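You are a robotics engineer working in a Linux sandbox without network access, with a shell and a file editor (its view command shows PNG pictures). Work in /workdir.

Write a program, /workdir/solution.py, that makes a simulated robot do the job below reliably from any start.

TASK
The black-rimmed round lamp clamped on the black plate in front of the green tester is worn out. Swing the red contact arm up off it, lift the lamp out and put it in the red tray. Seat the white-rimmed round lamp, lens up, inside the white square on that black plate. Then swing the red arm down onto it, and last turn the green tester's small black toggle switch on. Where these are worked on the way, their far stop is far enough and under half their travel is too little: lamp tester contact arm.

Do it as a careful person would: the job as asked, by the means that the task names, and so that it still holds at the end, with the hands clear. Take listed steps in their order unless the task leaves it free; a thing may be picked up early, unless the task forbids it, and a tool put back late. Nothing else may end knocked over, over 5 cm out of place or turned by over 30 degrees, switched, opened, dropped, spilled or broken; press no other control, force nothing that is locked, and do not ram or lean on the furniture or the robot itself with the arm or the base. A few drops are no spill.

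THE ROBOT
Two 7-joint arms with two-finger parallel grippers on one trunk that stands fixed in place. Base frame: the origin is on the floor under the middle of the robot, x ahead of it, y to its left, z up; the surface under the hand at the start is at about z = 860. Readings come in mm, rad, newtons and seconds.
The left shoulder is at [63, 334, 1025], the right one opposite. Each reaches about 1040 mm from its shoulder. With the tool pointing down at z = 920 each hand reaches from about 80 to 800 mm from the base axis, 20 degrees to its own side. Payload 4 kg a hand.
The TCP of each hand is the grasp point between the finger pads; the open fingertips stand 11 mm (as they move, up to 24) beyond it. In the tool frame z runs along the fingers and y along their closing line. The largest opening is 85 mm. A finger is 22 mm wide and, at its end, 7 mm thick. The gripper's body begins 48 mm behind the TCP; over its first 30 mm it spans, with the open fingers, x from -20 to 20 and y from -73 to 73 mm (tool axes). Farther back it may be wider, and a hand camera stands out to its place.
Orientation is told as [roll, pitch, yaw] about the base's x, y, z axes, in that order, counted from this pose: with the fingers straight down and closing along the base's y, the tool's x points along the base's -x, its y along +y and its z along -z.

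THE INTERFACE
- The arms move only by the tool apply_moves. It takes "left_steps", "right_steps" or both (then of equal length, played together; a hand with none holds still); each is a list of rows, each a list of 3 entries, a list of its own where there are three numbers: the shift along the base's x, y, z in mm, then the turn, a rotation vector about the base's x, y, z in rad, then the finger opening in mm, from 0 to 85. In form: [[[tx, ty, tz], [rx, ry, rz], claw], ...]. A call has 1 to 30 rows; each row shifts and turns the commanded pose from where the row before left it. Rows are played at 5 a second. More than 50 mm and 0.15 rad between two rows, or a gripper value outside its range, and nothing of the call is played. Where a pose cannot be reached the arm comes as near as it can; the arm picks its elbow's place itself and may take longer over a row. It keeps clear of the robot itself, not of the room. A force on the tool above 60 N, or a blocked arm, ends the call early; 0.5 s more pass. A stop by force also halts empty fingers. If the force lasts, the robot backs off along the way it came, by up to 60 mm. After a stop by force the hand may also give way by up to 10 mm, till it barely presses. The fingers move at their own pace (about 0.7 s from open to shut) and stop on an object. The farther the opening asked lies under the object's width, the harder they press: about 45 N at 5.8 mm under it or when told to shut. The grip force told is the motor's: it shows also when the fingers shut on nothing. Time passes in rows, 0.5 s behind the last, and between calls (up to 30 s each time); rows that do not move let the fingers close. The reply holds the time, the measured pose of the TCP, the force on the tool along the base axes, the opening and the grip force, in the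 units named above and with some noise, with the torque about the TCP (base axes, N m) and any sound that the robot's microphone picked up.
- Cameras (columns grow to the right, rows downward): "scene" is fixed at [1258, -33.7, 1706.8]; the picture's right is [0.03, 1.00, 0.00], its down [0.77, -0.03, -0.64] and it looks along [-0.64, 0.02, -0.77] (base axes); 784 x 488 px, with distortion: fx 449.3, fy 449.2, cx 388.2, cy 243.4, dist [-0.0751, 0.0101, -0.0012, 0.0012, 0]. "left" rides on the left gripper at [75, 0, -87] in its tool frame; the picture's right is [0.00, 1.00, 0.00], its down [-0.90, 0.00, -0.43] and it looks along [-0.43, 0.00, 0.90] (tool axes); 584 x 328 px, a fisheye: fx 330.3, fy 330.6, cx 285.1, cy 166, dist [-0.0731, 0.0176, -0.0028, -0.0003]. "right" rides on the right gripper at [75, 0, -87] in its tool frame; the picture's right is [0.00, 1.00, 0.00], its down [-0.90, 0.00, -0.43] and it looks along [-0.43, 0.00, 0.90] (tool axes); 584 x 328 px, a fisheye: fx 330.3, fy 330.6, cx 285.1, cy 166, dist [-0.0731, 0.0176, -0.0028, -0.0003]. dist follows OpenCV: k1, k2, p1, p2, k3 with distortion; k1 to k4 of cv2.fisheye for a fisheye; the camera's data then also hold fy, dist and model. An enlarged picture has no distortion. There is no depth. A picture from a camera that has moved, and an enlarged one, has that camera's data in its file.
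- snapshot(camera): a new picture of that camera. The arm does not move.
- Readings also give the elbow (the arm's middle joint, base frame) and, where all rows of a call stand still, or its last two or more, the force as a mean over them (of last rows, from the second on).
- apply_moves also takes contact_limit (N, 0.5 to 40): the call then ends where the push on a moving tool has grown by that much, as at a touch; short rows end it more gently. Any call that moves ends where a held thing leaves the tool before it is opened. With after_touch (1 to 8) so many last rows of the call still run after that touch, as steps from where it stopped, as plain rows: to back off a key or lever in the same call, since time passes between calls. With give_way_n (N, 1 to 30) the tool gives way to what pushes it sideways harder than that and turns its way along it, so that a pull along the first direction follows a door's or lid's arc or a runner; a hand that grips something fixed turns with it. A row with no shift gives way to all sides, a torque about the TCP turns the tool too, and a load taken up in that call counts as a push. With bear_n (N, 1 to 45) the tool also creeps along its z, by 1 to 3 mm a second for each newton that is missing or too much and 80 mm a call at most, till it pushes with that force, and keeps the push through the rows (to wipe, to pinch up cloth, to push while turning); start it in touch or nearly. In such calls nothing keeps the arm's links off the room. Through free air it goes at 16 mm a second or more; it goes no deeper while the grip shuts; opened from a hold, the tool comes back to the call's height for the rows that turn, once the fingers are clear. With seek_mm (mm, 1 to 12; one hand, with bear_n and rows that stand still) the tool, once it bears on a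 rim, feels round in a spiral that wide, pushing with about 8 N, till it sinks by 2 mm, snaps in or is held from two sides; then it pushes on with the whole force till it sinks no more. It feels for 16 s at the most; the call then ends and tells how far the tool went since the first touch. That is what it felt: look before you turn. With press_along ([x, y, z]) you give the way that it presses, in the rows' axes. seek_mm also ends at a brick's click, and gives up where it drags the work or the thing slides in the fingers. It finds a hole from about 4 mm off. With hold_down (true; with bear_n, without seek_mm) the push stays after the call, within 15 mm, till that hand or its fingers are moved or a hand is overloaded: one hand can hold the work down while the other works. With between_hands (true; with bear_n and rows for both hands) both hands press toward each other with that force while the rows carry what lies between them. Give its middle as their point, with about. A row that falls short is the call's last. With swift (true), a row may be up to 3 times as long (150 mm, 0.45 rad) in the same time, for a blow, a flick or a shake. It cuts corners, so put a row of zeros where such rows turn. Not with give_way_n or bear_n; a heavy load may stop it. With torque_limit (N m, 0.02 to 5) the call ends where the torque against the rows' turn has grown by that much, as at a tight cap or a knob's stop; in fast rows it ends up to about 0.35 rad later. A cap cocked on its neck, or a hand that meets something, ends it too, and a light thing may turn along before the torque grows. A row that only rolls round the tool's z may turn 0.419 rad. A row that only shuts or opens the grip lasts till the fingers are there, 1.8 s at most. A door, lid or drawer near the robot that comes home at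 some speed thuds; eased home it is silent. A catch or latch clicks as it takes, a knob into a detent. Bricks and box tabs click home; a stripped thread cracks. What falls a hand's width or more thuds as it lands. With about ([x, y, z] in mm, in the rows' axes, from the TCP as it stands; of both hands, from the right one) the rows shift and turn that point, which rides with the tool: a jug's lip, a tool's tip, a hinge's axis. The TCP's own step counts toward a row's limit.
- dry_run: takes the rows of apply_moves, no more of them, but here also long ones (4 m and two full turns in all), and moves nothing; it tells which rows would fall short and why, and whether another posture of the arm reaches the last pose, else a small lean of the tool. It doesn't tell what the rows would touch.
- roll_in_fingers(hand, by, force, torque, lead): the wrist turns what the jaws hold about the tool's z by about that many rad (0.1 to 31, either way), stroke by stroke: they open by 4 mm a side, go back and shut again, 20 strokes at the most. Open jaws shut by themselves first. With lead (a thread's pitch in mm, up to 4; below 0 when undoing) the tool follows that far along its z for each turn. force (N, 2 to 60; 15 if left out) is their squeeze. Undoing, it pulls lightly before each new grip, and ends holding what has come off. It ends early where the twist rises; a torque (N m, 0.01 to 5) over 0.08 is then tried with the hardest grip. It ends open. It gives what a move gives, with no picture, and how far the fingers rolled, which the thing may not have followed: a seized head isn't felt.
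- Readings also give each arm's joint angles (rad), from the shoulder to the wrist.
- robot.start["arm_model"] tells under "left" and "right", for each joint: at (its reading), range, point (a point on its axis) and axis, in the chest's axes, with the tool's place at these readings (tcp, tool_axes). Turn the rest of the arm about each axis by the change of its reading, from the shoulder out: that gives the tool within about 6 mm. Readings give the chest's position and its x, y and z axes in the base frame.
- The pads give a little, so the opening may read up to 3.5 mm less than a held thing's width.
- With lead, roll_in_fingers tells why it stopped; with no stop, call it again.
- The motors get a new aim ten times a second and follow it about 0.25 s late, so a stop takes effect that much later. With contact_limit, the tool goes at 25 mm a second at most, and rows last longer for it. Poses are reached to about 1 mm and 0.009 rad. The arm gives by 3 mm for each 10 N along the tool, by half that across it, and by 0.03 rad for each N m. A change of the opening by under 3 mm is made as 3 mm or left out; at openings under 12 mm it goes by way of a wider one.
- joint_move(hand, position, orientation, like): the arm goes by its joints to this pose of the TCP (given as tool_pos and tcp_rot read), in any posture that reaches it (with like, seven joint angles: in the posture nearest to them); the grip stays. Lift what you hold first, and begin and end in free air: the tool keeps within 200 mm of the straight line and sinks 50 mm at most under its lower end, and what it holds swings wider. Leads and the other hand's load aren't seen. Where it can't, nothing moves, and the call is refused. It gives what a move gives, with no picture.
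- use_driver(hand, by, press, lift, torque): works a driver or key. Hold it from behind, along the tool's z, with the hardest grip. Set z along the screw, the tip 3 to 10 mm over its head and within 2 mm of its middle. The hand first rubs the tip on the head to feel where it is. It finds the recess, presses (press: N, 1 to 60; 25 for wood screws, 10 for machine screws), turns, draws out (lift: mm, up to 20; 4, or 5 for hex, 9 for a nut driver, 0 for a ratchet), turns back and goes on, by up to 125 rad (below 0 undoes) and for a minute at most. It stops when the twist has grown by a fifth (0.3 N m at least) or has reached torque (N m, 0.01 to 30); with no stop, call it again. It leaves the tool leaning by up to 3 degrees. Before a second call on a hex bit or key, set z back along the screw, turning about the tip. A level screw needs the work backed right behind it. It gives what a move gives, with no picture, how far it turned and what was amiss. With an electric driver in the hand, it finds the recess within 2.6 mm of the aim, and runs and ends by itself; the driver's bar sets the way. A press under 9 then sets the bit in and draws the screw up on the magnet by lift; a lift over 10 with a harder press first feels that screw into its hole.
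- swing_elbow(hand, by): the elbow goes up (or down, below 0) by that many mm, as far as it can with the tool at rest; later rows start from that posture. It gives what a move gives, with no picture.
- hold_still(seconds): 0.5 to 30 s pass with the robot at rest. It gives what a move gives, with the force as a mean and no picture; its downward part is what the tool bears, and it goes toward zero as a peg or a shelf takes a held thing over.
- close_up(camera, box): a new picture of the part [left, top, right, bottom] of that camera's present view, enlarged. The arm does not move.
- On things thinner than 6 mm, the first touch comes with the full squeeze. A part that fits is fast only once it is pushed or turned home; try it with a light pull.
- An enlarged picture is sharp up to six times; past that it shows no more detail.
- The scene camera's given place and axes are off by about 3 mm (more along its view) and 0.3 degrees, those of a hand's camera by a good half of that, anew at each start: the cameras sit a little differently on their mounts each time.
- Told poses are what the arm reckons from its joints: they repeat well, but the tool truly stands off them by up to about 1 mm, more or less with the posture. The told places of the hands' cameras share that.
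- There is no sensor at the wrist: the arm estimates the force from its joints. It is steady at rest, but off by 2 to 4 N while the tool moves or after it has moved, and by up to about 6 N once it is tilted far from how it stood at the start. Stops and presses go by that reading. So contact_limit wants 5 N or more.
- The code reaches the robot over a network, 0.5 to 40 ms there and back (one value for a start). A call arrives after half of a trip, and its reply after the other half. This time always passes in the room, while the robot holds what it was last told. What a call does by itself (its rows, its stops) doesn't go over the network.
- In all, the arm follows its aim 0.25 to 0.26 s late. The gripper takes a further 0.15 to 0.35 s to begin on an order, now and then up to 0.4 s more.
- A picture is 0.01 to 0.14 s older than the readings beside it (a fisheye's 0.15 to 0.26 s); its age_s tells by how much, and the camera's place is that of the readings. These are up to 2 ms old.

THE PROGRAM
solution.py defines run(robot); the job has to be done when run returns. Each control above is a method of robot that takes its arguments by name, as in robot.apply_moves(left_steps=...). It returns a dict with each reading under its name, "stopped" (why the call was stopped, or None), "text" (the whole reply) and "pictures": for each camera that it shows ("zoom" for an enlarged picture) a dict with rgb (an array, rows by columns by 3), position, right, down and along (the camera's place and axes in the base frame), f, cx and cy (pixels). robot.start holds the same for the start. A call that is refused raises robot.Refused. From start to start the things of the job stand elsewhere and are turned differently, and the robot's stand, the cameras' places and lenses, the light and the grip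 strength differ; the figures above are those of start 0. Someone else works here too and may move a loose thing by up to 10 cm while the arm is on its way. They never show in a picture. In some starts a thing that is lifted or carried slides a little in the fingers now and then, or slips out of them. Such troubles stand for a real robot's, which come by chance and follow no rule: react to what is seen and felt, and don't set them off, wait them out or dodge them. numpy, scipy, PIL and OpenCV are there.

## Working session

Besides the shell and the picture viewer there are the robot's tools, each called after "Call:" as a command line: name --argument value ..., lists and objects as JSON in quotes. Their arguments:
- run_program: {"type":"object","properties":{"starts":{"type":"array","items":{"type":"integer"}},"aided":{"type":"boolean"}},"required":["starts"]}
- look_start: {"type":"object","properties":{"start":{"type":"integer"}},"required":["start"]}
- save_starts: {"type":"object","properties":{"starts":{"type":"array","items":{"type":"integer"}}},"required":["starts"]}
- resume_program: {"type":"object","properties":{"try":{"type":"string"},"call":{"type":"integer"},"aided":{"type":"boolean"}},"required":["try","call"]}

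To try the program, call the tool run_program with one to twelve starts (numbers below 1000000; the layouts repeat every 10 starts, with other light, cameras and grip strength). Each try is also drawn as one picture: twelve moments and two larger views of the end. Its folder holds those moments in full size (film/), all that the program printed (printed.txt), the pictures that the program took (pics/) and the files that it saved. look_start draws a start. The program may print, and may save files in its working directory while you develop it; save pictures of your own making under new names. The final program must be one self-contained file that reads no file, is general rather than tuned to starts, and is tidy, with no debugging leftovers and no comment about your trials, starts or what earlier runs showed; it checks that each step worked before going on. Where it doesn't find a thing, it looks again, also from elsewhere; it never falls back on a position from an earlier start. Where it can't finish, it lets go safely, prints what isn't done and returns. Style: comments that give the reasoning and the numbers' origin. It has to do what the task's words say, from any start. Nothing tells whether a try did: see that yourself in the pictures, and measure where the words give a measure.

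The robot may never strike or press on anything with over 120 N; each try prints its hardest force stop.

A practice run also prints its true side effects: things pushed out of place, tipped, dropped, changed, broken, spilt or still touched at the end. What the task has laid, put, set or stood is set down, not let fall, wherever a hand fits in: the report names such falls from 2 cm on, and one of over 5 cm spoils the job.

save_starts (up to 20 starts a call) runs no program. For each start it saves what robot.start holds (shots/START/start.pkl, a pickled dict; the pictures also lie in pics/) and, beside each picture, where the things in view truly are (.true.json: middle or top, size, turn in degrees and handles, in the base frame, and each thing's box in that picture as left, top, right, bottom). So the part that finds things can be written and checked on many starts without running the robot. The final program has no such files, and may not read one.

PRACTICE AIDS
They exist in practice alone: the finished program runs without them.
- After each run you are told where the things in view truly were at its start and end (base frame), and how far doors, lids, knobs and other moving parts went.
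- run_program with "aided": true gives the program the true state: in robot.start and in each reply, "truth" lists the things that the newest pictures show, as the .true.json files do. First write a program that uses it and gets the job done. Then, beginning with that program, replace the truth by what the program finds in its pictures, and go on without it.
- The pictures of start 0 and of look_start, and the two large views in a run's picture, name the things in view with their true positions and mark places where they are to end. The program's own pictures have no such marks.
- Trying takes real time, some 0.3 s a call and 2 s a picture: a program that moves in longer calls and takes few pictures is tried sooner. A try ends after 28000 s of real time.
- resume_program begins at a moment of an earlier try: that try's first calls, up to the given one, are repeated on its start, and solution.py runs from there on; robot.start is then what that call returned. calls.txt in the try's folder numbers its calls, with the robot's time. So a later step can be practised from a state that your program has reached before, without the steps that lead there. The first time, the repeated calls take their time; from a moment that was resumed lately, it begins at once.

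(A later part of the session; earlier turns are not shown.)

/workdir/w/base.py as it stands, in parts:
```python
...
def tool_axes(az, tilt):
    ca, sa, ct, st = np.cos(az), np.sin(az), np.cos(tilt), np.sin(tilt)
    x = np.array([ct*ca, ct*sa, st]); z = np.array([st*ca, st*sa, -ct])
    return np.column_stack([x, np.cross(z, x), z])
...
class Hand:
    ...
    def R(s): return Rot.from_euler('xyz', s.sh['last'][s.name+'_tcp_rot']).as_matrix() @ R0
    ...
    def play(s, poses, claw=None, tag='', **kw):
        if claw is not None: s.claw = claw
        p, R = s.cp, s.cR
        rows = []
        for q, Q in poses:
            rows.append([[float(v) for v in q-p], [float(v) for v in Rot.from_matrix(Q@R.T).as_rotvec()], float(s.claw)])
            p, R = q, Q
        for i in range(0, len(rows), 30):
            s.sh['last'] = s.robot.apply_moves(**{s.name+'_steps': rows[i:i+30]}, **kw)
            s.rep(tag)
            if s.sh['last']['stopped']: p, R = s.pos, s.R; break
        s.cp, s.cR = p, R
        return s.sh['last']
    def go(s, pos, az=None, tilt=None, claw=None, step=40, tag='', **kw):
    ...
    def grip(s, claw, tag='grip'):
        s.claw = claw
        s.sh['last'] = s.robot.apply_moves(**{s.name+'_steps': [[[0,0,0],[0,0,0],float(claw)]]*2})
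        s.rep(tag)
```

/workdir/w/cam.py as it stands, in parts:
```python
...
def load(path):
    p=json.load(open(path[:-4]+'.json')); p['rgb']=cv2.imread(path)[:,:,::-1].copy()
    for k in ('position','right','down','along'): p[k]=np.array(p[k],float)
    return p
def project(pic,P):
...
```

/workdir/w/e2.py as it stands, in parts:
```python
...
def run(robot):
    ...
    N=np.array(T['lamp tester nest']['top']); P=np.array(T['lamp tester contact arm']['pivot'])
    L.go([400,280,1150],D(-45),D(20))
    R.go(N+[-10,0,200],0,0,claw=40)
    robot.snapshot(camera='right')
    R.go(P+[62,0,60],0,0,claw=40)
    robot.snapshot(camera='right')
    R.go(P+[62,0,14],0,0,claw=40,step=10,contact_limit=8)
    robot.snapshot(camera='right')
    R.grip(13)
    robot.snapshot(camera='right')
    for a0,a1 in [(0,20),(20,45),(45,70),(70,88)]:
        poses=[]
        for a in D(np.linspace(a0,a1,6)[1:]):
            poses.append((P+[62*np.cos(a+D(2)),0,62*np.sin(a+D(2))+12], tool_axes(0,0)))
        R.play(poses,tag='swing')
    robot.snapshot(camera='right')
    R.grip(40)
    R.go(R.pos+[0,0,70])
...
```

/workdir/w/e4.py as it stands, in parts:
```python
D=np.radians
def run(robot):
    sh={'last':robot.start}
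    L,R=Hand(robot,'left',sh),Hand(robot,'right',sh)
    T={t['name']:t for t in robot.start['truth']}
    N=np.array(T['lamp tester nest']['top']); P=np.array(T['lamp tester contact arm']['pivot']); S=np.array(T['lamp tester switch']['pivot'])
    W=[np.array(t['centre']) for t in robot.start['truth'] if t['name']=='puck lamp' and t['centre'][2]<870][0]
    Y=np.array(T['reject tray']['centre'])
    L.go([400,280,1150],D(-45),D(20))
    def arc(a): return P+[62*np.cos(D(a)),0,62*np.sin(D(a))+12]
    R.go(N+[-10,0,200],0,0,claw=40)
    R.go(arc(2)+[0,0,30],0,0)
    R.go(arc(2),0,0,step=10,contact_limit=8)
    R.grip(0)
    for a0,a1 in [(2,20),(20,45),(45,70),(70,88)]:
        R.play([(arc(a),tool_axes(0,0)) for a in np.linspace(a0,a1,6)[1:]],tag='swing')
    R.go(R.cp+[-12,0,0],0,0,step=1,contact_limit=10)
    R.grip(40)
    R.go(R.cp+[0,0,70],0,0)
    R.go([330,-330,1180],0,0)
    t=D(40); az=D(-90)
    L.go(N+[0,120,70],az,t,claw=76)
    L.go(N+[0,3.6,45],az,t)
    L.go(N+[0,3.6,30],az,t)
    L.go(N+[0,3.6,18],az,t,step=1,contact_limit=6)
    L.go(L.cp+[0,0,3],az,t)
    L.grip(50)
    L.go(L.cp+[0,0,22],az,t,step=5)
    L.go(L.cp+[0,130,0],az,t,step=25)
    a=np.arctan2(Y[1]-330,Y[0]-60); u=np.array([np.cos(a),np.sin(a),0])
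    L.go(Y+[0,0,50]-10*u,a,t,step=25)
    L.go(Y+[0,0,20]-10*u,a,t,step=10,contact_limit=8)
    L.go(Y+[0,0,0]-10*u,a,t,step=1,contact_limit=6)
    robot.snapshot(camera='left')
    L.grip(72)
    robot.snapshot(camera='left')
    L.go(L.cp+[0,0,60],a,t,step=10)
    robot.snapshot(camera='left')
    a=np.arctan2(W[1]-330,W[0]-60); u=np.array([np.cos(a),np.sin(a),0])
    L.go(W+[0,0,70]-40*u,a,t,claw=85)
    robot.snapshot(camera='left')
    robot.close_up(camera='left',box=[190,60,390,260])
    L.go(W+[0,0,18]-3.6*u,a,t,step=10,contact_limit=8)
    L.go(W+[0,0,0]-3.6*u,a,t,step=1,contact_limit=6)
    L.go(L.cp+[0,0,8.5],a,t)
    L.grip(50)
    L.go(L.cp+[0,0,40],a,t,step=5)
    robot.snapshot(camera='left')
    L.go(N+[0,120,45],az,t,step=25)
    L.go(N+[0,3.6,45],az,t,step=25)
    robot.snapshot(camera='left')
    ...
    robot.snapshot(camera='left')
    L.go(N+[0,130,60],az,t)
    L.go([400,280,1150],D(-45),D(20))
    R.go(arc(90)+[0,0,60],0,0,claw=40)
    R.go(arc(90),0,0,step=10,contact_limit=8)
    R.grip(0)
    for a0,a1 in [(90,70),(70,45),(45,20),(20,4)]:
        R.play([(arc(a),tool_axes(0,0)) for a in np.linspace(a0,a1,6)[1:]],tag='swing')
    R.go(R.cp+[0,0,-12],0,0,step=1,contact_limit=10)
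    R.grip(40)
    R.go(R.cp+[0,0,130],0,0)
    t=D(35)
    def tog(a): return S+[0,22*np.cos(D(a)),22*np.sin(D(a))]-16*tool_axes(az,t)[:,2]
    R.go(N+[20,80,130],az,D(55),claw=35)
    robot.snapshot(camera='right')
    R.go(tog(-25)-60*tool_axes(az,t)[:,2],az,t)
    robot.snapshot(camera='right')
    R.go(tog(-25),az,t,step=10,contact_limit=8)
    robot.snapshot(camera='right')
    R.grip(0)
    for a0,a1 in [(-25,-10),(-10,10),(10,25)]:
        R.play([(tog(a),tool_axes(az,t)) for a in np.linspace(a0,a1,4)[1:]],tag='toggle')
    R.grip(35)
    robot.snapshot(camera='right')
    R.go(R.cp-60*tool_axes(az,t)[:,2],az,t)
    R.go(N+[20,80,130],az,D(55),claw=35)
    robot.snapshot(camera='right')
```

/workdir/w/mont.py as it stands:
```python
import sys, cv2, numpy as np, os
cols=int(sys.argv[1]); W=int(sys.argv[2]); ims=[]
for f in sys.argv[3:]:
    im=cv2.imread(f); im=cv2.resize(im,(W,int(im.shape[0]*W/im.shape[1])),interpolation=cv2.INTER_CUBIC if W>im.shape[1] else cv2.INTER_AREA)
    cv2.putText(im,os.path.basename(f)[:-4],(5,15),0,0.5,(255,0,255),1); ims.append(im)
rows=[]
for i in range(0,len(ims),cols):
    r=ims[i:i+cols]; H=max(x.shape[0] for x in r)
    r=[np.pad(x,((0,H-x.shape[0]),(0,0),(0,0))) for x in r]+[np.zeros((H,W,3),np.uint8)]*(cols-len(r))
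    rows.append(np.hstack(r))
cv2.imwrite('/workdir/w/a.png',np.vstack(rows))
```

View /workdir/w/a.png

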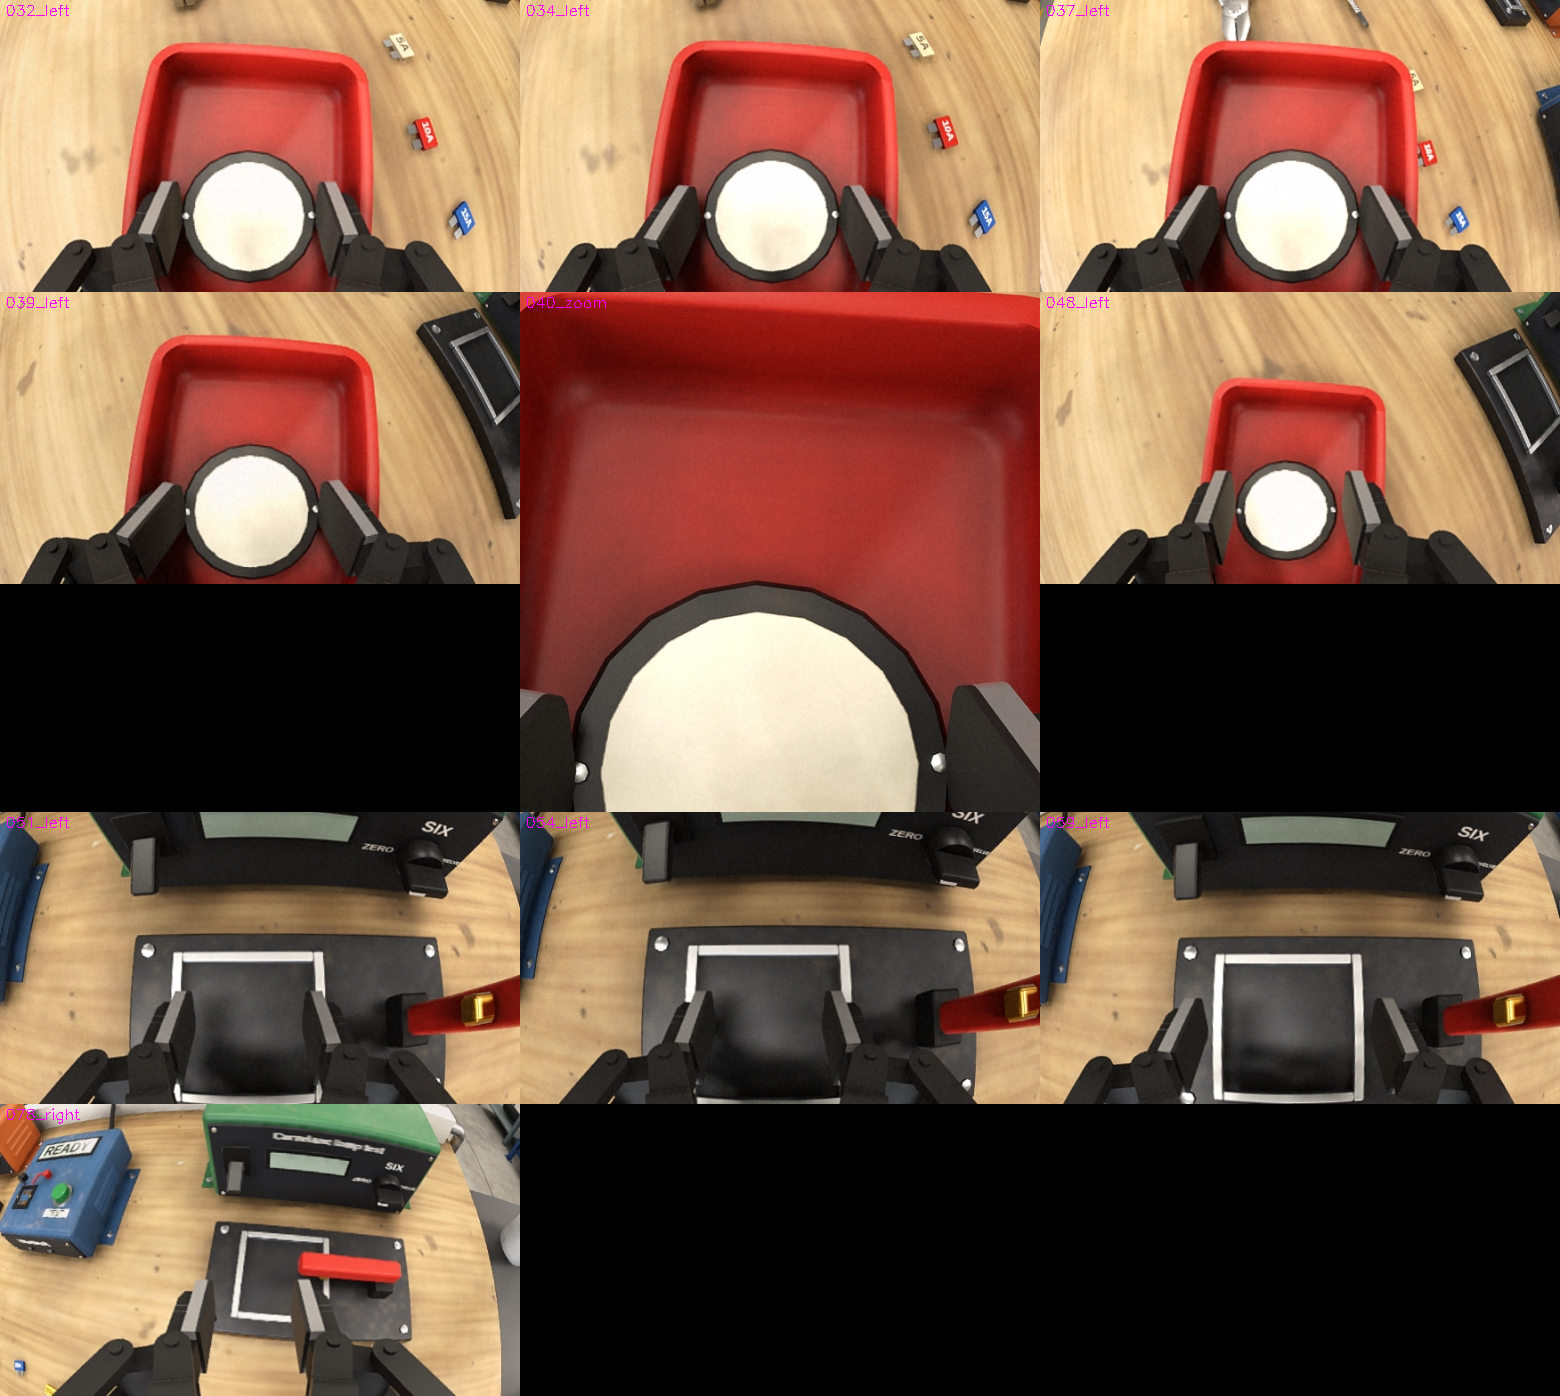

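```bash
cd /workdir; python3 - <<'EOF'
s=open('w/base.py').read()
s=s.replace("if s.sh['last']['stopped']: p,","if s.sh['last']['stopped'] or 'out of reach' in s.sh['last']['text']: p,")
open('w/base.py','w').write(s)
s=open('w/e4.py').read()
s=s.replace("""    R.grip(0)
    for a0,a1 in [(2,20),(20,45),(45,70),(70,88)]:""","""    R.grip(13)
    for a0,a1 in [(2,20),(20,45),(45,68)]:""")
s=s.replace("    R.go(R.cp+[-12,0,0],0,0,step=1,contact_limit=10)\n","    R.play([(arc(a),tool_axes(0,0)) for a in np.linspace(68,104,25)[1:]],tag='end',contact_limit=8)\n    robot.snapshot(camera='right')\n")
s=s.replace("""    R.grip(0)
    for a0,a1 in [(90,70),(70,45),(45,20),(20,4)]:""","""    R.grip(13)
    for a0,a1 in [(90,70),(70,45),(45,24)]:""")
s=s.replace("    R.go(R.cp+[0,0,-12],0,0,step=1,contact_limit=10)\n","    R.play([(arc(a),tool_axes(0,0)) for a in np.linspace(24,-12,25)[1:]],tag='end',contact_limit=8)\n")
s=s.replace("    R.go(N+[-10,0,200],0,0,claw=40)\n","    R.go(N+[-10,0,170],0,0,claw=85)\n    robot.snapshot(camera='right')\n    R.claw=40\n")
s=s.replace("    R.go([330,-330,1180],0,0)\n","    R.go(N+[-20,60,150],D(-90),D(35),claw=85)\n    robot.snapshot(camera='right')\n    R.go([330,-330,1180],0,0)\n")
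s=s.replace("    L.go(N+[0,120,70],az,t,claw=76)\n","    L.go(N+[0,130,70],az,t,claw=85)\n    robot.snapshot(camera='left')\n    L.claw=76\n")
s=s.replace("    L.go(N+[0,3.6,30],az,t)\n","    robot.snapshot(camera='left')\n    L.go(N+[0,3.6,30],az,t)\n")
s=s.replace("a=np.arctan2(Y[1]-330,Y[0]-60); u=","a=D((T['reject tray']['yaw']+60)%90-60); u=")
s=s.replace("    L.go(Y+[0,0,50]-10*u,a,t,step=25)\n","    L.go(Y+[0,0,55]-70*u,a,t,step=25)\n    robot.snapshot(camera='left')\n    L.go(Y+[0,0,52]-10*u,a,t,step=25)\n    robot.snapshot(camera='left')\n")
s=s.replace("""    robot.snapshot(camera='left')
    L.grip(72)
    robot.snapshot(camera='left')
""","    L.grip(68)\n")
s=s.replace("box=[190,60,390,260]","box=[195,40,395,240]")
s=s.replace("    L.go(W+[0,0,18]-3.6*u","    L.go(W+[0,0,35]-3.6*u,a,t)\n    robot.snapshot(camera='left')\n    L.go(W+[0,0,18]-3.6*u")
s=s.replace("R.go(N+[20,80,130],az,D(55),claw=35)","R.go(N+[20,40,150],az,D(35),claw=85)")
s=s.replace("t=D(35)\n","t=D(30)\n").replace("22*np","27*np")
s=s.replace("[:,2],az,t)\n    robot.snapshot","[:,2],az,t,claw=35)\n    robot.snapshot")
s=s.replace("""    R.grip(0)
    for a0,a1 in [(-25,-10),(-10,10),(10,25)]:""","""    R.grip(7)
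    for a0,a1 in [(-25,-15),(-15,-5),(-5,5),(5,15)]:""")
s=s.replace("    R.grip(35)\n","    R.play([(tog(a),tool_axes(az,t)) for a in np.linspace(15,45,15)[1:]],tag='end',contact_limit=8)\n    R.grip(35)\n")
open('w/e4.py','w').write(s)
EOF
cat w/base.py w/e4.py > solution.py
```

```text
(no output)
```

Call:
run_program --starts '[0,2]' --aided true

```text
start 0: the program crashed; ended at 110 s after 74 calls; force stops 0; side effects: reject tray was pushed out of place; picture: runs/006_start0/film.png
truly, at the start (base frame, mm): lamp tester contact arm middle [536.0, -175.0, 911.0], turned to 88.0 degrees (shut 0.0, open 88.0); puck lamp middle [590.0, -175.0, 883.0], turned 180.0 degrees; reject tray middle [931.0, 94.0, 875.0], turned -20.0 degrees; puck lamp middle [616.0, 64.0, 865.0], turned 3.0 degrees; lamp tester nest top [590.0, -175.0, 878.0], turned 180.0 degrees; lamp tester switch middle [640.0, -250.0, 923.0], turned to -25.0 degrees (shut -25.0, open 25.0); pass tray middle [420.0, 53.0, 875.0], turned 180.0 degrees; lamp tester dial middle [494.0, -254.0, 920.0], turned to 0.0 degrees (shut 0.0, open 180.0)
truly, at the end (base frame, mm): lamp tester contact arm middle [536.0, -175.0, 911.0], turned to 88.0 degrees (shut 0.0, open 88.0); puck lamp middle [612.0, 68.0, 880.0], turned -116.0 degrees; reject tray middle [619.0, 64.0, 886.0], turned -24.0 degrees; lamp tester nest top [590.0, -175.0, 878.0], turned 180.0 degrees; lamp tester switch middle [640.0, -250.0, 923.0], turned to -25.0 degrees (shut -25.0, open 25.0); lamp tester dial middle [494.0, -254.0, 920.0], turned to 0.0 degrees (shut 0.0, open 180.0); fuse test key middle [830.0, -225.0, 927.0], slid to -0.0 (shut 0.0, open 5.0); fuse middle [820.0, -15.0, 862.0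], turned 172.0 degrees; pass tray middle [420.0, 53.0, 875.0], turned 180.0 degrees; fuse middle [880.0, -27.0, 862.0], turned -166.0 degrees; fuse middle [940.0, -15.0, 862.0], turned 178.0 degrees; fuse middle [1000.0, -27.0, 862.0], turned -175.0 degrees
truly, parts that move: lamp tester contact arm turns from 0 (shut) to 88 (open) degrees: 88 at the start, -0 to 88 on the way, 88 at the end; lamp tester switch turns from -25 (shut) to 25 (open) degrees: -25 at the start, -25 to -25 on the way, -25 at the end; lamp tester dial turns from 0 (shut) to 180 (open) degrees: 0 at the start, 0 to 0 on the way, 0 at the end; fuse test key slides from 0 (shut) to 5 (open) mm: -0 at the start, -0 to -0 on the way, -0 at the end; hot air dial turns from 0 (shut) to 140 (open) degrees: 0 at the start, 0 to 0 on the way, 0 at the end
 []
swing right t 93.2 [ 513.9 -175.   981.3] [ 0.1 -2.3] F [-13.8, -1.0, 6.1] T [-0.23, 0.01, -0.05] w 15.8 21.7  []
swing right t 94.7 [ 537.1 -174.9  968.1] [ 0.  -2.2] F [-10.9, -1.9, 7.9] T [-0.33, 0.4, 0.06] w 15.8 21.2  []
swing right t 96.2 [ 549.7 -174.9  950.3] [ 0.  -2.2] F [-11.6, -2.7, 7.9] T [-0.27, 0.42, 0.06] w 15.8 21.7  []
end right t 100.2 [ 554.7 -174.9  928.1] [-0.  -2.1] F [-1.0, -0.6, 1.2] T [0.19, -0.05, 0.0] w 15.8 21.2 stopped in row 18 (right hand) []
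grip right t 101.5 [ 555.5 -175.1  928. ] [-0.  -2.1] F [-1.5, 0.3, 1.0] T [-0.01, -0.22, 0.01] w 40.9 0.1  []
 right t 102.8 [ 555.3 -175.8 1058.4] [0.1 0. ] F [-0.8, -1.5, 0.7] T [0.15, -0.22, -0.09] w 40.9 0.0  []
 right t 105.3 [ 589.9 -152.1 1039.9] [-54.7  20.8] F [-0.7, -0.4, 1.8] T [0.12, 0.05, 0.06] w 85.1 0.0  ['right hand out of reach, approached as far as the arm can: row 9 (row 9: joint 1 at its end (1 is at the shoulder); short by 6.0 mm and 0.122 rad)']
 right t 106.6 [ 590.7 -155.  1038.6] [-56.   20.8] F [-0.9, 0.6, 1.0] T [-0.17, 0.06, -0.04] w 34.6 0.1  ['right hand out of reach, approached as far as the arm can: row 1 (row 1: joint 1 at its end (1 is at the shoulder); short by 15.0 mm and 0.105 rad)']
 right t 108.9 [ 603.  -177.6 1009.7] [-64.8  23.4] F [-2.6, -0.2, 2.5] T [0.14, -0.14, 0.21] w 34.6 0.1  ['right hand out of reach, approached as far as the arm can: row 5 (row 5: joint 1, 6 at its end (1 is at the shoulder); short by 9.0 mm and 0.052 rad)']
grip right t 110.2 [ 603.  -177.6 1009.8] [-64.8  23.4] F [-2.8, -0.2, 2.4] T [0.13, -0.17, 0.21] w 7.3 0.0  []
Traceback (most recent call last):
  File "solution.py", line 146, in run
    R.play([(tog(a),tool_axes(az,t)) for a in np.linspace(a0,a1,4)[1:]],tag='toggle')
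    ~~~~~~^^^^^^^^^^^^^^^^^^^^^^^^^^^^^^^^^^^^^^^^^^^^^^^^^^^^^^^^^^^^^^^^^^^^^^^^^^^
  File "solution.py", line 37, in play
    s.sh['last'] = s.robot.apply_moves(**{s.name+'_steps': rows[i:i+30]}, **kw)
                   ~~~~~~~~~~~~~~~~~~~^^^^^^^^^^^^^^^^^^^^^^^^^^^^^^^^^^^^^^^^^
Refused: row 1 steps farther than a row can; nothing moved

start 2: the program crashed; ended at 27 s after 16 calls; force stops 0; side effects: none; picture: runs/006_start2/film.png
truly, at the start (base frame, mm): lamp tester contact arm middle [486.0, -75.0, 911.0], turned to 88.0 degrees (shut 0.0, open 88.0); puck lamp middle [540.0, -75.0, 883.0], turned 180.0 degrees; reject tray middle [810.0, 258.0, 875.0], turned -177.0 degrees; puck lamp middle [602.0, 53.0, 865.0], turned 167.0 degrees; lamp tester nest top [540.0, -75.0, 878.0], turned 180.0 degrees; lamp tester switch middle [590.0, -150.0, 923.0], turned to -25.0 degrees (shut -25.0, open 25.0); pass tray middle [370.0, 218.0, 875.0], turned 180.0 degrees; lamp tester dial middle [444.0, -154.0, 920.0], turned to 0.0 degrees (shut 0.0, open 180.0); fuse middle [770.0, 150.0, 862.0], turned 172.0 degrees
truly, at the end (base frame, mm): lamp tester contact arm middle [451.0, -75.0, 946.0], turned to -0.0 degrees (shut 0.0, open 88.0); puck lamp middle [540.0, -75.0, 883.0], turned 180.0 degrees; reject tray middle [810.0, 258.0, 875.0], turned -177.0 degrees; puck lamp middle [602.0, 53.0, 865.0], turned 167.0 degrees; lamp tester nest top [540.0, -75.0, 878.0], turned 180.0 degrees; lamp tester switch middle [590.0, -150.0, 923.0], turned to -25.0 degrees (shut -25.0, open 25.0); lamp tester dial middle [444.0, -154.0, 920.0], turned to 0.0 degrees (shut 0.0, open 180.0); pass tray middle [370.0, 218.0, 875.0], turned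 180.0 degrees; fuse test key middle [780.0, -125.0, 927.0], slid to -0.0 (shut 0.0, open 5.0); fuse middle [770.0, 150.0, 862.0], turned 172.0 degrees; fuse middle [830.0, 138.0, 862.0], turned -166.0 degrees; fuse middle [890.0, 150.0, 862.0], turned 178.0 degrees
truly, parts that move: lamp tester contact arm turns from 0 (shut) to 88 (open) degrees: 88 at the start, -0 to 88 on the way, -0 at the end; lamp tester switch turns from -25 (shut) to 25 (open) degrees: -25 at the start, -25 to -25 on the way, -25 at the end; lamp tester dial turns from 0 (shut) to 180 (open) degrees: 0 at the start, 0 to 0 on the way, 0 at the end; fuse test key slides from 0 (shut) to 5 (open) mm: -0 at the start, -0 to -0 on the way, -0 at the end
 left t 4.3 [ 400.6  281.1 1149.6] [-44.9  20. ] F [-0.1, -1.0, -1.0] T [0.18, -0.06, 0.0] w 85.1 0.0  []
 right t 9.8 [ 529.7  -74.1 1049.1] [-0.3 -0.1] F [-0.5, 0.9, -0.8] T [-0.19, -0.05, 0.2] w 85.1 0.0  []
 right t 11.4 [511.7 -74.4 955.1] [-0.3 -0.3] F [-1.6, 1.5, 0.4] T [-0.12, -0.09, 0.15] w 39.9 0.1  []
 right t 13.2 [511.3 -74.5 924.7] [-0.3 -0.4] F [0.4, 0.6, -1.3] T [0.01, 0.34, 0.14] w 39.9 0.1  []
grip right t 14.4 [511.4 -75.1 925.2] [0. 0.] F [1.0, -1.1, -0.9] T [0.02, -0.02, 0.11] w 15.8 15.9  []
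swing right t 15.9 [510.8 -75.2 940.1] [-0.1  0.5] F [6.3, 0.3, -8.3] T [-0.01, -0.36, 0.0] w 15.8 15.9  []
swing right t 17.4 [497.1 -75.1 966.1] [-0.2  0.7] F [8.8, 0.1, -3.3] T [0.05, -0.1, 0.2] w 15.8 16.0  []
swing right t 18.9 [475.9 -75.2 979.7] [-0.2  0.6] F [5.3, -1.3, -2.7] T [0.3, -0.38, 0.02] w 15.8 16.9  []
end right t 21.3 [468.3 -75.3 981.2] [-0.3  0.4] F [1.9, -0.2, -0.3] T [-0.26, 0.05, 0.3] w 15.8 16.8 stopped in row 9 (right hand): []
grip right t 22.6 [467.7 -74.4 982.4] [-0.3  0. ] F [-1.5, 0.2, 0.1] T [0.05, -0.23, 0.17] w 39.6 0.1  []
 right t 23.5 [ 467.6  -74.4 1052.2] [ 0.2 -0.4] F [-1.5, 0.6, -1.1] T [-0.09, -0.12, 0.12] w 39.6 0.0  []
 right t 26.8 [ 518.4  -15.1 1028.6] [-88.4  34. ] F [0.1, 2.0, 1.4] T [0.1, 0.23, 0.12] w 85.1 0.1  []
Traceback (most recent call last):
  File "solution.py", line 82, in run
    R.go([330,-330,1180],0,0)
    ~~~~^^^^^^^^^^^^^^^^^^^^^
  File "solution.py", line 53, in go
    return s.play([(p0+(pos-p0)*u, tool_axes(a0+(a1-a0)*u, t0+(tilt-t0)*u)) for u in np.arange(1,n+1)/n], claw, tag, **kw)
           ~~~~~~^^^^^^^^^^^^^^^^^^^^^^^^^^^^^^^^^^^^^^^^^^^^^^^^^^^^^^^^^^^^^^^^^^^^^^^^^^^^^^^^^^^^^^^^^^^^^^^^^^^^^^^^^
  File "solution.py", line 37, in play
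    s.sh['last'] = s.robot.apply_moves(**{s.name+'_steps': rows[i:i+30]}, **kw)
                   ~~~~~~~~~~~~~~~~~~~^^^^^^^^^^^^^^^^^^^^^^^^^^^^^^^^^^^^^^^^^
Refused: row 1 steps farther than a row can; nothing moved
```

```bash
cd /workdir; cut -c1-150 runs/006_start0/printed.txt | sed -n '6,13p;20,30p'; python3 w/mont.py 3 520 $(ls runs/006_start0/pics/*.png | grep -v 000_ | head -9)
```

```text
swing right t 16.6 [ 559.4 -174.5  944.4] [0.  0.7] F [0.6, -0.5, -8.0] T [0.14, -0.42, -0.04] w 15.8 17.9  []
swing right t 18.1 [ 545.7 -174.5  968.2] [-0.   0.9] F [5.8, 0.7, -7.0] T [0.01, -0.22, -0.03] w 15.8 19.1  []
swing right t 19.6 [ 525.9 -174.3  980.5] [0.1 0.9] F [6.8, 1.1, -8.9] T [-0.02, -0.22, 0.0] w 15.8 19.0  []
end right t 21.8 [ 517.7 -174.5  982.7] [-0.   1.1] F [3.8, 1.6, -9.3] T [-0.04, -0.15, -0.01] w 15.8 18.8 stopped in row 8 (right hand): []
grip right t 23.1 [ 516.9 -174.5  982.7] [0.  0.1] F [-0.2, 0.8, 0.2] T [-0.17, -0.08, 0.11] w 39.6 0.2  []
 right t 24.0 [ 516.7 -174.3 1053. ] [ 0.  -0.9] F [-0.8, 0.4, 0.4] T [-0.15, -0.16, 0.12] w 39.6 0.1  []
 right t 27.3 [ 568.6 -114.8 1027.6] [-89.8  34.3] F [-0.2, -0.9, 0.8] T [0.01, 0.03, -0.23] w 85.1 0.1  []
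 right t 30.4 [ 327.9 -329.4 1179.3] [ 0.1 -0.9] F [-0.9, 1.6, 0.3] T [-0.13, -0.03, 0.04] w 85.1 0.1  []
 left t 43.7 [ 591.7 -171.2  927.3] [269.8  39.8] F [-0.7, -0.5, -0.1] T [-0.05, -0.01, 0.06] w 62.4 44.6  []
 left t 45.4 [591.4 -41.  927.5] [269.9  40. ] F [0.3, 0.1, 0.3] T [-0.13, 0.11, -0.06] w 62.4 44.7  []
 left t 48.7 [865.1 118.9 930.4] [-20.1  40.3] F [0.1, -0.7, -0.4] T [0.0, 0.1, -0.02] w 62.4 44.8  []
 left t 50.0 [921.8  99.4 926.5] [-20.2  40.3] F [-0.3, 0.7, 0.2] T [-0.08, 0.0, -0.11] w 62.4 45.5  []
 left t 51.8 [921.9  98.9 894.4] [-20.2  40.2] F [2.7, -1.2, 0.2] T [0.08, 0.36, -0.09] w 62.4 44.9  []
 left t 54.1 [922.   98.6 892. ] [-20.2  40.3] F [0.5, 0.0, 0.9] T [-0.06, 0.15, -0.35] w 62.4 44.4 stopped in row 9 (left hand):  []
grip left t 56.1 [921.8  98.6 892. ] [-20.1  40.2] F [1.9, -0.9, 1.0] T [0.15, 0.43, -0.29] w 68.3 0.0  []
 left t 57.9 [921.6  98.6 951. ] [-19.8  40. ] F [1.1, -1.3, -0.5] T [0.2, 0.32, -0.03] w 68.0 0.1  []
 left t 60.5 [579.6  81.9 934.9] [-25.5  40.1] F [1.4, -1.6, -0.5] T [0.09, 0.32, 0.04] w 80.5 0.0  []
 left t 61.6 [613.6  65.4 901. ] [-25.4  40.2] F [1.1, -0.8, 3.8] T [0.17, 0.24, 0.01] w 80.5 0.1  []
 left t 62.7 [612.7  65.5 900.9] [-25.5  40.6] F [1.5, -0.8, 2.0] T [0.01, 0.1, -0.05] w 80.5 0.2 stopped in row 2 (left hand):  []
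```

View /workdir/w/a.png

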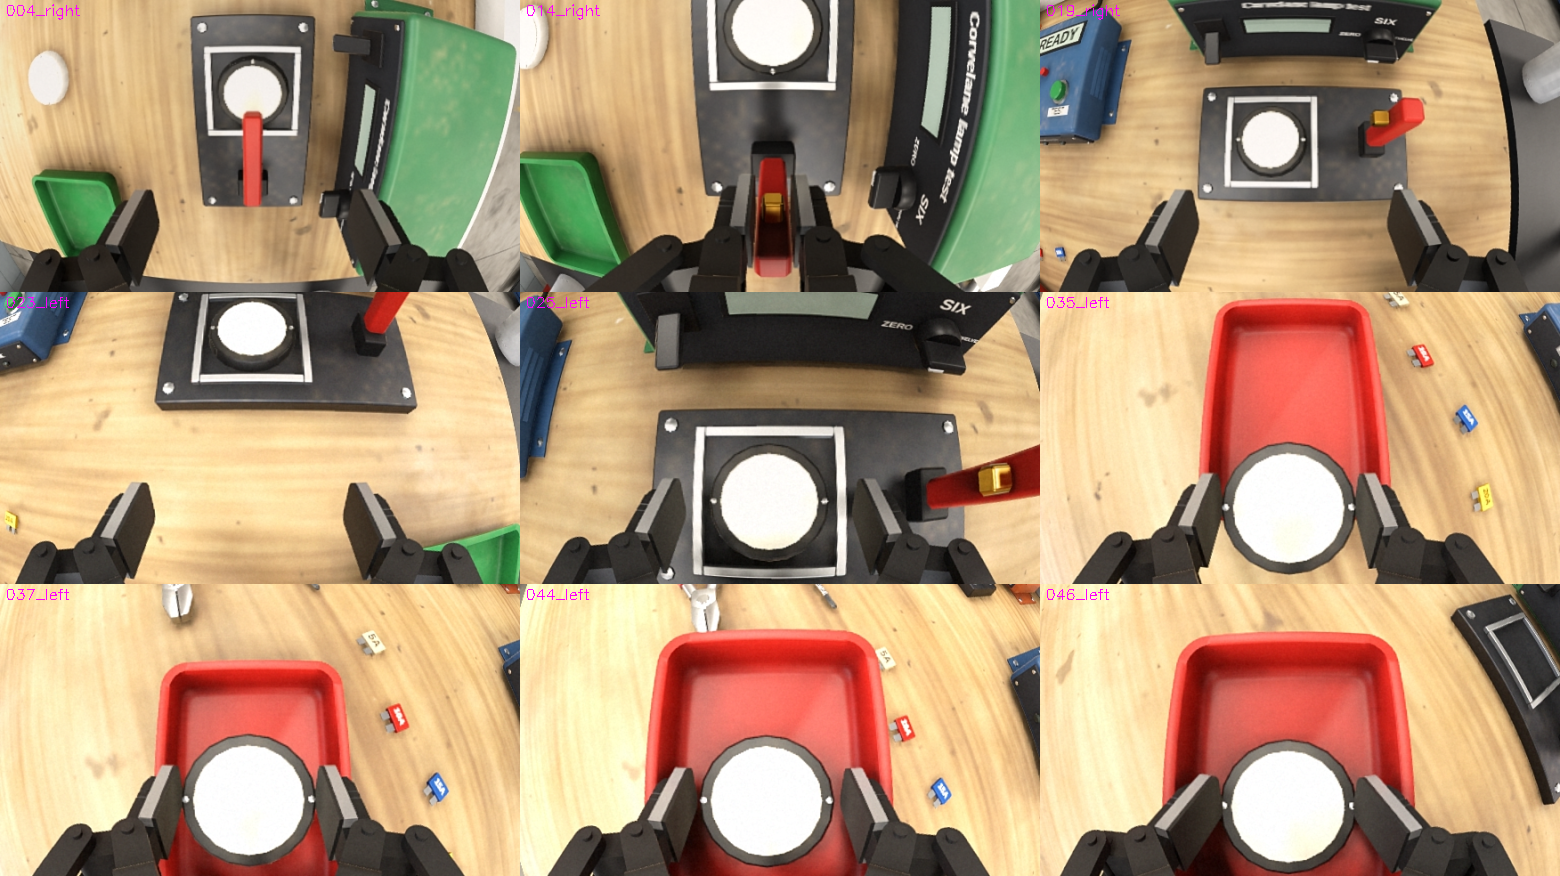

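```bash
cd /workdir; cat > w/m.py <<'EOF'
import sys; sys.path.insert(0,'w')
from cam import *
np.set_printoptions(precision=1,suppress=True)
def rect(pic,o,ex,ey,w,h,res):
    g=np.mgrid[-h/2:h/2:res,-w/2:w/2:res]
    P=np.array(o)+g[1][...,None]*np.array(ex)+g[0][...,None]*np.array(ey)
    uv=project(pic,P).astype(np.float32)
    im=cv2.remap(pic['rgb'],uv[...,0],uv[...,1],cv2.INTER_CUBIC)[:,:,::-1].copy()
    for v in np.arange(-100,101,10):
        x=int((v+w/2)/res); y=int((v+h/2)/res); c=(0,255,255) if v%50==0 else (255,255,0)
        cv2.line(im,(x,0),(x,im.shape[0]),c,1) if v%50==0 else cv2.line(im,(x,int(h/2/res)-90),(x,int(h/2/res)-70),c,1)
        cv2.line(im,(0,y),(im.shape[1],y),c,1) if v%50==0 else cv2.line(im,(int(w/2/res)-10,y),(int(w/2/res)+10,y),c,1)
    return im
a=np.radians(-20); u=np.array([np.cos(a),np.sin(a),0]); v=np.array([np.sin(a),-np.cos(a),0])
p=load('runs/006_start0/pics/037_left.png')
i1=rect(p,[931,94,890],v,-u,130,160,0.25)
z=load('runs/004_start0/pics/065_zoom.png')
t=np.radians(40); a=np.radians(-16); Z=np.array([np.sin(t)*np.cos(a),np.sin(t)*np.sin(a),-np.cos(t)]); X=np.array([np.cos(t)*np.cos(a),np.cos(t)*np.sin(a),np.sin(t)]); Y=np.cross(Z,X)
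i2=rect(z,np.array([925.3,96.1,924.6])+9*X-30*Z,-Y,Z,160,160,0.25)
r=load('runs/006_start0/pics/014_right.png'); im=cv2.resize(r['rgb'][:,:,::-1],None,fx=3,fy=3,interpolation=cv2.INTER_CUBIC)
for ang,c in ((90,(0,255,0)),(80,(255,255,0))):
    A=np.radians(ang); d=np.array([np.cos(A),0,np.sin(A)]); n=np.array([-np.sin(A),0,np.cos(A)])
    for rr in (80,):
        q=[np.array([500,-175,910.])+rr*d+s*n+[0,y,0] for s,y in ((-6,-8),(-6,8),(6,8),(6,-8))]
        cv2.polylines(im,[((project(r,q)+.5)*3).astype(np.int32)],True,c,1)
cv2.imwrite('w/a.png',np.hstack([i1,i2,im[344:984,650:1050]]))
EOF
python3 w/m.py
```

```text
(no output)
```

View /workdir/w/a.png

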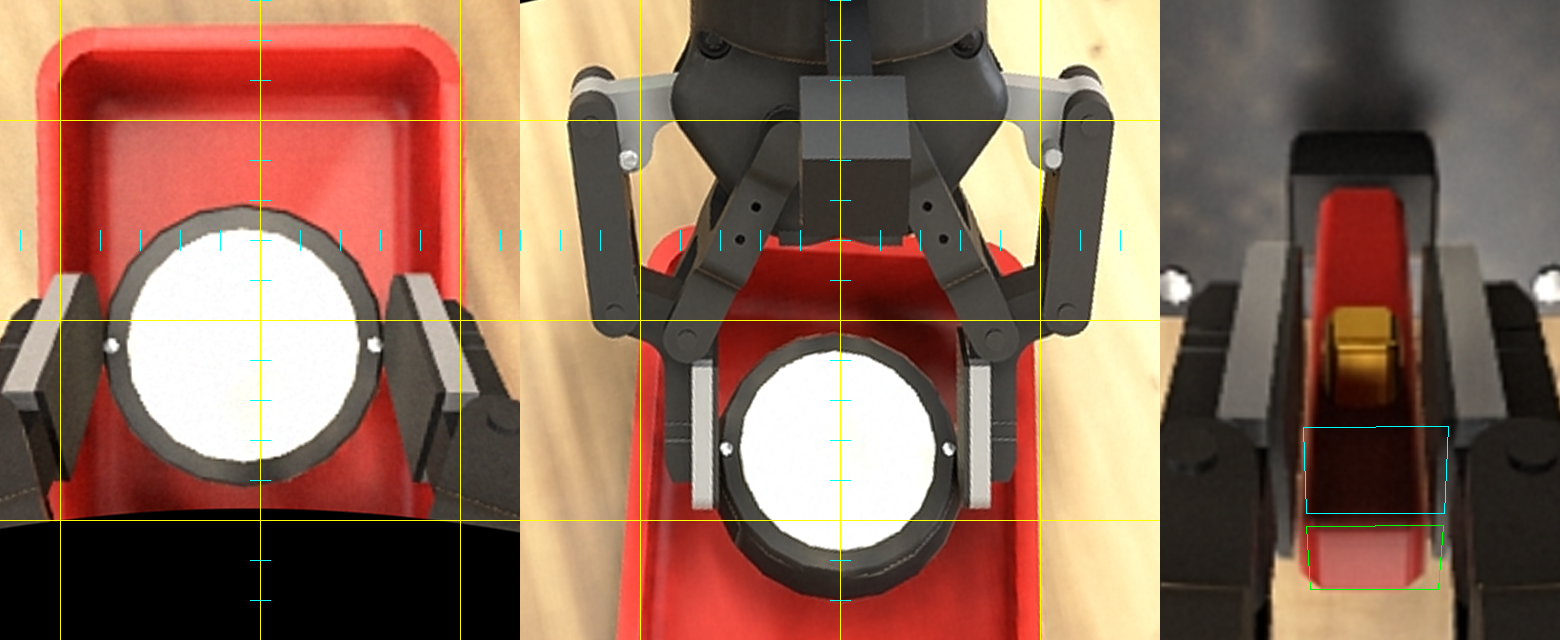

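```bash
cd /workdir; cat > w/vis0.py <<'EOF'
import sys; sys.path.insert(0,'w')
from cam import *
import pickle, glob
from scipy.optimize import least_squares
from scipy.spatial.transform import Rotation as Rot
np.set_printoptions(precision=2,suppress=True,linewidth=200)
def sample(img,uv):
    uv=uv.astype(np.float32)
    return cv2.remap(img,uv[...,0],uv[...,1],cv2.INTER_LINEAR,borderMode=cv2.BORDER_REPLICATE)
def fit(pic,feat,outline,start,spread,reaches=(8,4,2),minstep=12):
    start=np.array(start,float); p=start.copy(); feat=cv2.GaussianBlur(feat.astype(np.float32),(0,0),0.8)
    H,W=feat.shape
    for reach in reaches:
        P,T=outline(p); uv=project(pic,P); t=project(pic,P+0.5*T)-uv; t/=np.linalg.norm(t,axis=1,keepdims=True)+1e-9
        n=np.stack([-t[:,1],t[:,0]],1)
        s=np.arange(-reach-1,reach+1.01,0.25)
        prof=sum(sample(feat,uv[:,None]+s[None,:,None]*n[:,None]+k*t[:,None]) for k in (-1,0,1))/3
        g=prof[:,:-8]-prof[:,8:]; k=g.argmax(1); st=g.max(1); off=s[4:-4][k]
        ok=(st>minstep)&(k>0)&(k<g.shape[1]-1)&(uv[:,0]>2)&(uv[:,0]<W-3)&(uv[:,1]>2)&(uv[:,1]<H-3)
        e=uv+off[:,None]*n
        res=lambda q: ((project(pic,outline(q)[0])-e)*n).sum(1)
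        p=least_squares(lambda q: np.r_[res(q)[ok],(q-start)/spread],p,loss='cauchy',f_scale=reach/4,diff_step=None,x_scale=spread).x
    r=res(p)
    return p,(ok&(abs(r)<1)).mean(),r,ok,e
def seg(a,b,n):
    a,b=np.array(a,float),np.array(b,float)
    return a+np.linspace(0,1,n)[:,None]*(b-a), np.tile((b-a)/np.linalg.norm(b-a),(n,1))
def finger_edges():
    P=[];T=[]
    for s in (1,-1):
        for a,b,n in [((-11,42.5,-18),(-11,42.5,6),12),((-7,42.5,11),(7,42.5,11),10),((11,43.5,11),(11,47,11),5)]:
            p,t=seg(np.array(a)*[1,s,1],np.array(b)*[1,s,1],n); P.append(p); T.append(t*s)
    return np.vstack(P),np.vstack(T)
if __name__=='__main__':
    FP,FT=finger_edges(); allr=[];ps=[]; ims=[]
    for s in range(20):
        d=pickle.load(open(f'shots/{s}/start.pkl','rb'))
        for h in ('left','right'):
            pic=d['pictures'][h]; R=Rot.from_euler('xyz',d[h+'_tcp_rot']).as_matrix()@np.diag([-1,1,-1.]); o=np.array(d[h+'_tool_pos'])
            feat=pic['rgb'].max(2)
            p,q,r,ok,e=fit(pic,feat,lambda p:(o+(FP+p)@R.T,FT@R.T),[0,0,0],np.array([3,3,3.]),(14,6,3,2))
            print(s,h,(pic['position']-o)@R,d[h+'_grip_width'],p,round(q,2)); allr.append(np.where(ok,r,np.nan)); ps.append(p)
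            if s<3:
                im=cv2.resize(pic['rgb'][:,:,::-1],None,fx=4,fy=4,interpolation=cv2.INTER_CUBIC)
                for x in project(pic,o+(FP+p)@R.T): cv2.circle(im,tuple(((x+.5)*4).astype(int)),2,(0,255,0),-1)
                ims.append(np.hstack([im[800:1312,480:740],im[800:1312,1540:1800]]))
    print(np.median(ps,0),np.std(ps,0)); print(np.nanmedian(allr,0))
    cv2.imwrite('w/a.png',np.vstack([np.hstack(ims[:3]),np.hstack(ims[3:6])]))
EOF
python3 w/vis0.py
```

```text
0 left [ 75.23   0.2  -87.15] 85.1 [ 0.2  -2.49 -0.23] 0.78
0 right [ 75.87   0.5  -87.05] 85.1 [ 1.04 -0.12  0.16] 0.81
1 left [ 74.8   -0.27 -87.1 ] 85.2 [ 1.47 -1.05 -2.35] 0.8
1 right [ 75.1   -1.45 -86.8 ] 85.2 [ 1.48 -0.82  1.78] 0.8
2 left [ 74.8   0.4 -87.1] 85.1 [ 2.37 -0.17 -2.84] 0.81
2 right [ 74.03   0.24 -87.05] 85.1 [-0.49  1.   -1.24] 0.81
3 left [ 75.27  -0.75 -87.15] 85.1 [ 0.84 -0.83 -2.3 ] 0.81
3 right [ 75.84  -0.53 -87.23] 85.1 [ 3.16 -0.63 -3.29] 0.83
4 left [ 75.43  -0.2  -87.35] 85.3 [ 2.16  0.51 -0.53] 0.81
4 right [ 76.3   0.2 -87.1] 85.3 [ 3.95 -0.3  -1.  ] 0.81
5 left [ 75.3    0.47 -87.3 ] 85.1 [ 0.86 -1.23  3.25] 0.8
5 right [ 74.6    0.95 -86.9 ] 85.1 [-0.96  0.67 -2.1 ] 0.85
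6 left [ 74.93   0.4  -87.45] 85.2 [ 1.47  0.09 -1.36] 0.81
6 right [ 74.7    0.75 -87.  ] 85.2 [ 2.34 -0.81 -0.16] 0.8
7 left [ 74.51  -0.4  -86.97] 85.2 [ 1.4  -2.1   0.62] 0.65
7 right [ 75.1   -1.15 -86.9 ] 85.2 [ 1.02 -1.61  1.36] 0.81
8 left [ 75.43   0.05 -87.45] 85.1 [ 0.88  0.41 -0.48] 0.81
8 right [ 76.1    0.45 -87.1 ] 85.1 [ 0.21 -1.42 -1.25] 0.91
9 left [ 74.7   0.  -87.1] 85.1 [-1.74  0.63  2.81] 0.81
9 right [ 74.2   -0.95 -87.2 ] 85.1 [ 0.38 -1.36 -2.93] 0.7
10 left [ 75.03   0.07 -87.15] 85.3 [ 0.52 -0.84 -2.57] 0.81
10 right [ 76.13  -0.23 -87.25] 85.3 [1.9  0.16 0.02] 0.81
11 left [ 75.2   -0.15 -86.8 ] 85.2 [-0.29 -0.6   2.59] 0.78
11 right [ 76.    -0.81 -86.9 ] 85.2 [ 1.75 -0.51 -0.57] 0.81
12 left [ 75.13   0.35 -87.25] 85.3 [-0.64  0.96  0.89] 0.83
12 right [ 75.9   0.9 -87. ] 85.3 [ 1.98  0.1  -1.29] 0.81
13 left [ 75.33   0.13 -87.25] 85.3 [ 2.85 -0.43 -0.8 ] 0.81
13 right [ 75.8    0.85 -87.  ] 85.3 [-0.06  0.6   1.8 ] 0.81
14 left [ 74.93   0.26 -87.05] 85.2 [ 1.78 -0.37  2.34] 0.81
14 right [ 74.43   1.   -86.85] 85.2 [-1.78  0.43  1.32] 0.89
15 left [ 74.53   0.08 -87.35] 85.3 [ 0.15 -0.17 -0.35] 0.81
15 right [ 74.1  -0.4 -86.9] 85.3 [ 0.64 -0.62 -1.97] 0.81
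16 left [ 76.7  -0.1 -86.5] 85.2 [4.69 0.42 0.58] 0.74
16 right [ 76.3  -0.3 -86.8] 85.2 [1.36 0.99 1.22] 0.78
17 left [ 75.1    0.02 -87.2 ] 85.3 [ 1.02 -1.2  -3.3 ] 0.8
17 right [ 74.1   0.6 -86.9] 85.3 [ 1.07  1.1  -0.13] 0.76
18 left [ 74.3   0.2 -87.2] 85.1 [1.89 1.84 0.3 ] 0.81
18 right [ 74.2   -0.67 -87.  ] 85.1 [ 1.7  -0.19  0.74] 0.81
19 left [ 75.4  -0.2 -87.2] 85.3 [ 2.63  0.09 -1.43] 0.81
19 right [ 76.13   0.3  -86.95] 85.3 [2.34 1.03 0.24] 0.81
[ 1.21 -0.18 -0.29] [1.35 0.93 1.7 ]
[-0.   -0.   -0.02  0.01  0.    0.   -0.01  0.    0.    0.01  0.   -0.01 -0.04  0.06  0.06  0.01  0.05  0.01  0.08  0.01  0.08 -0.19  0.04  0.04 -0.48 -0.48 -0.45  0.22  0.14  0.14  0.03  0.    0.01
  0.   -0.   -0.03 -0.03 -0.04 -0.04 -0.2   0.01 -0.02 -0.01 -0.03  0.02 -0.02 -0.01 -0.02 -0.23  0.2  -0.57 -0.07 -1.48 -1.38]
```

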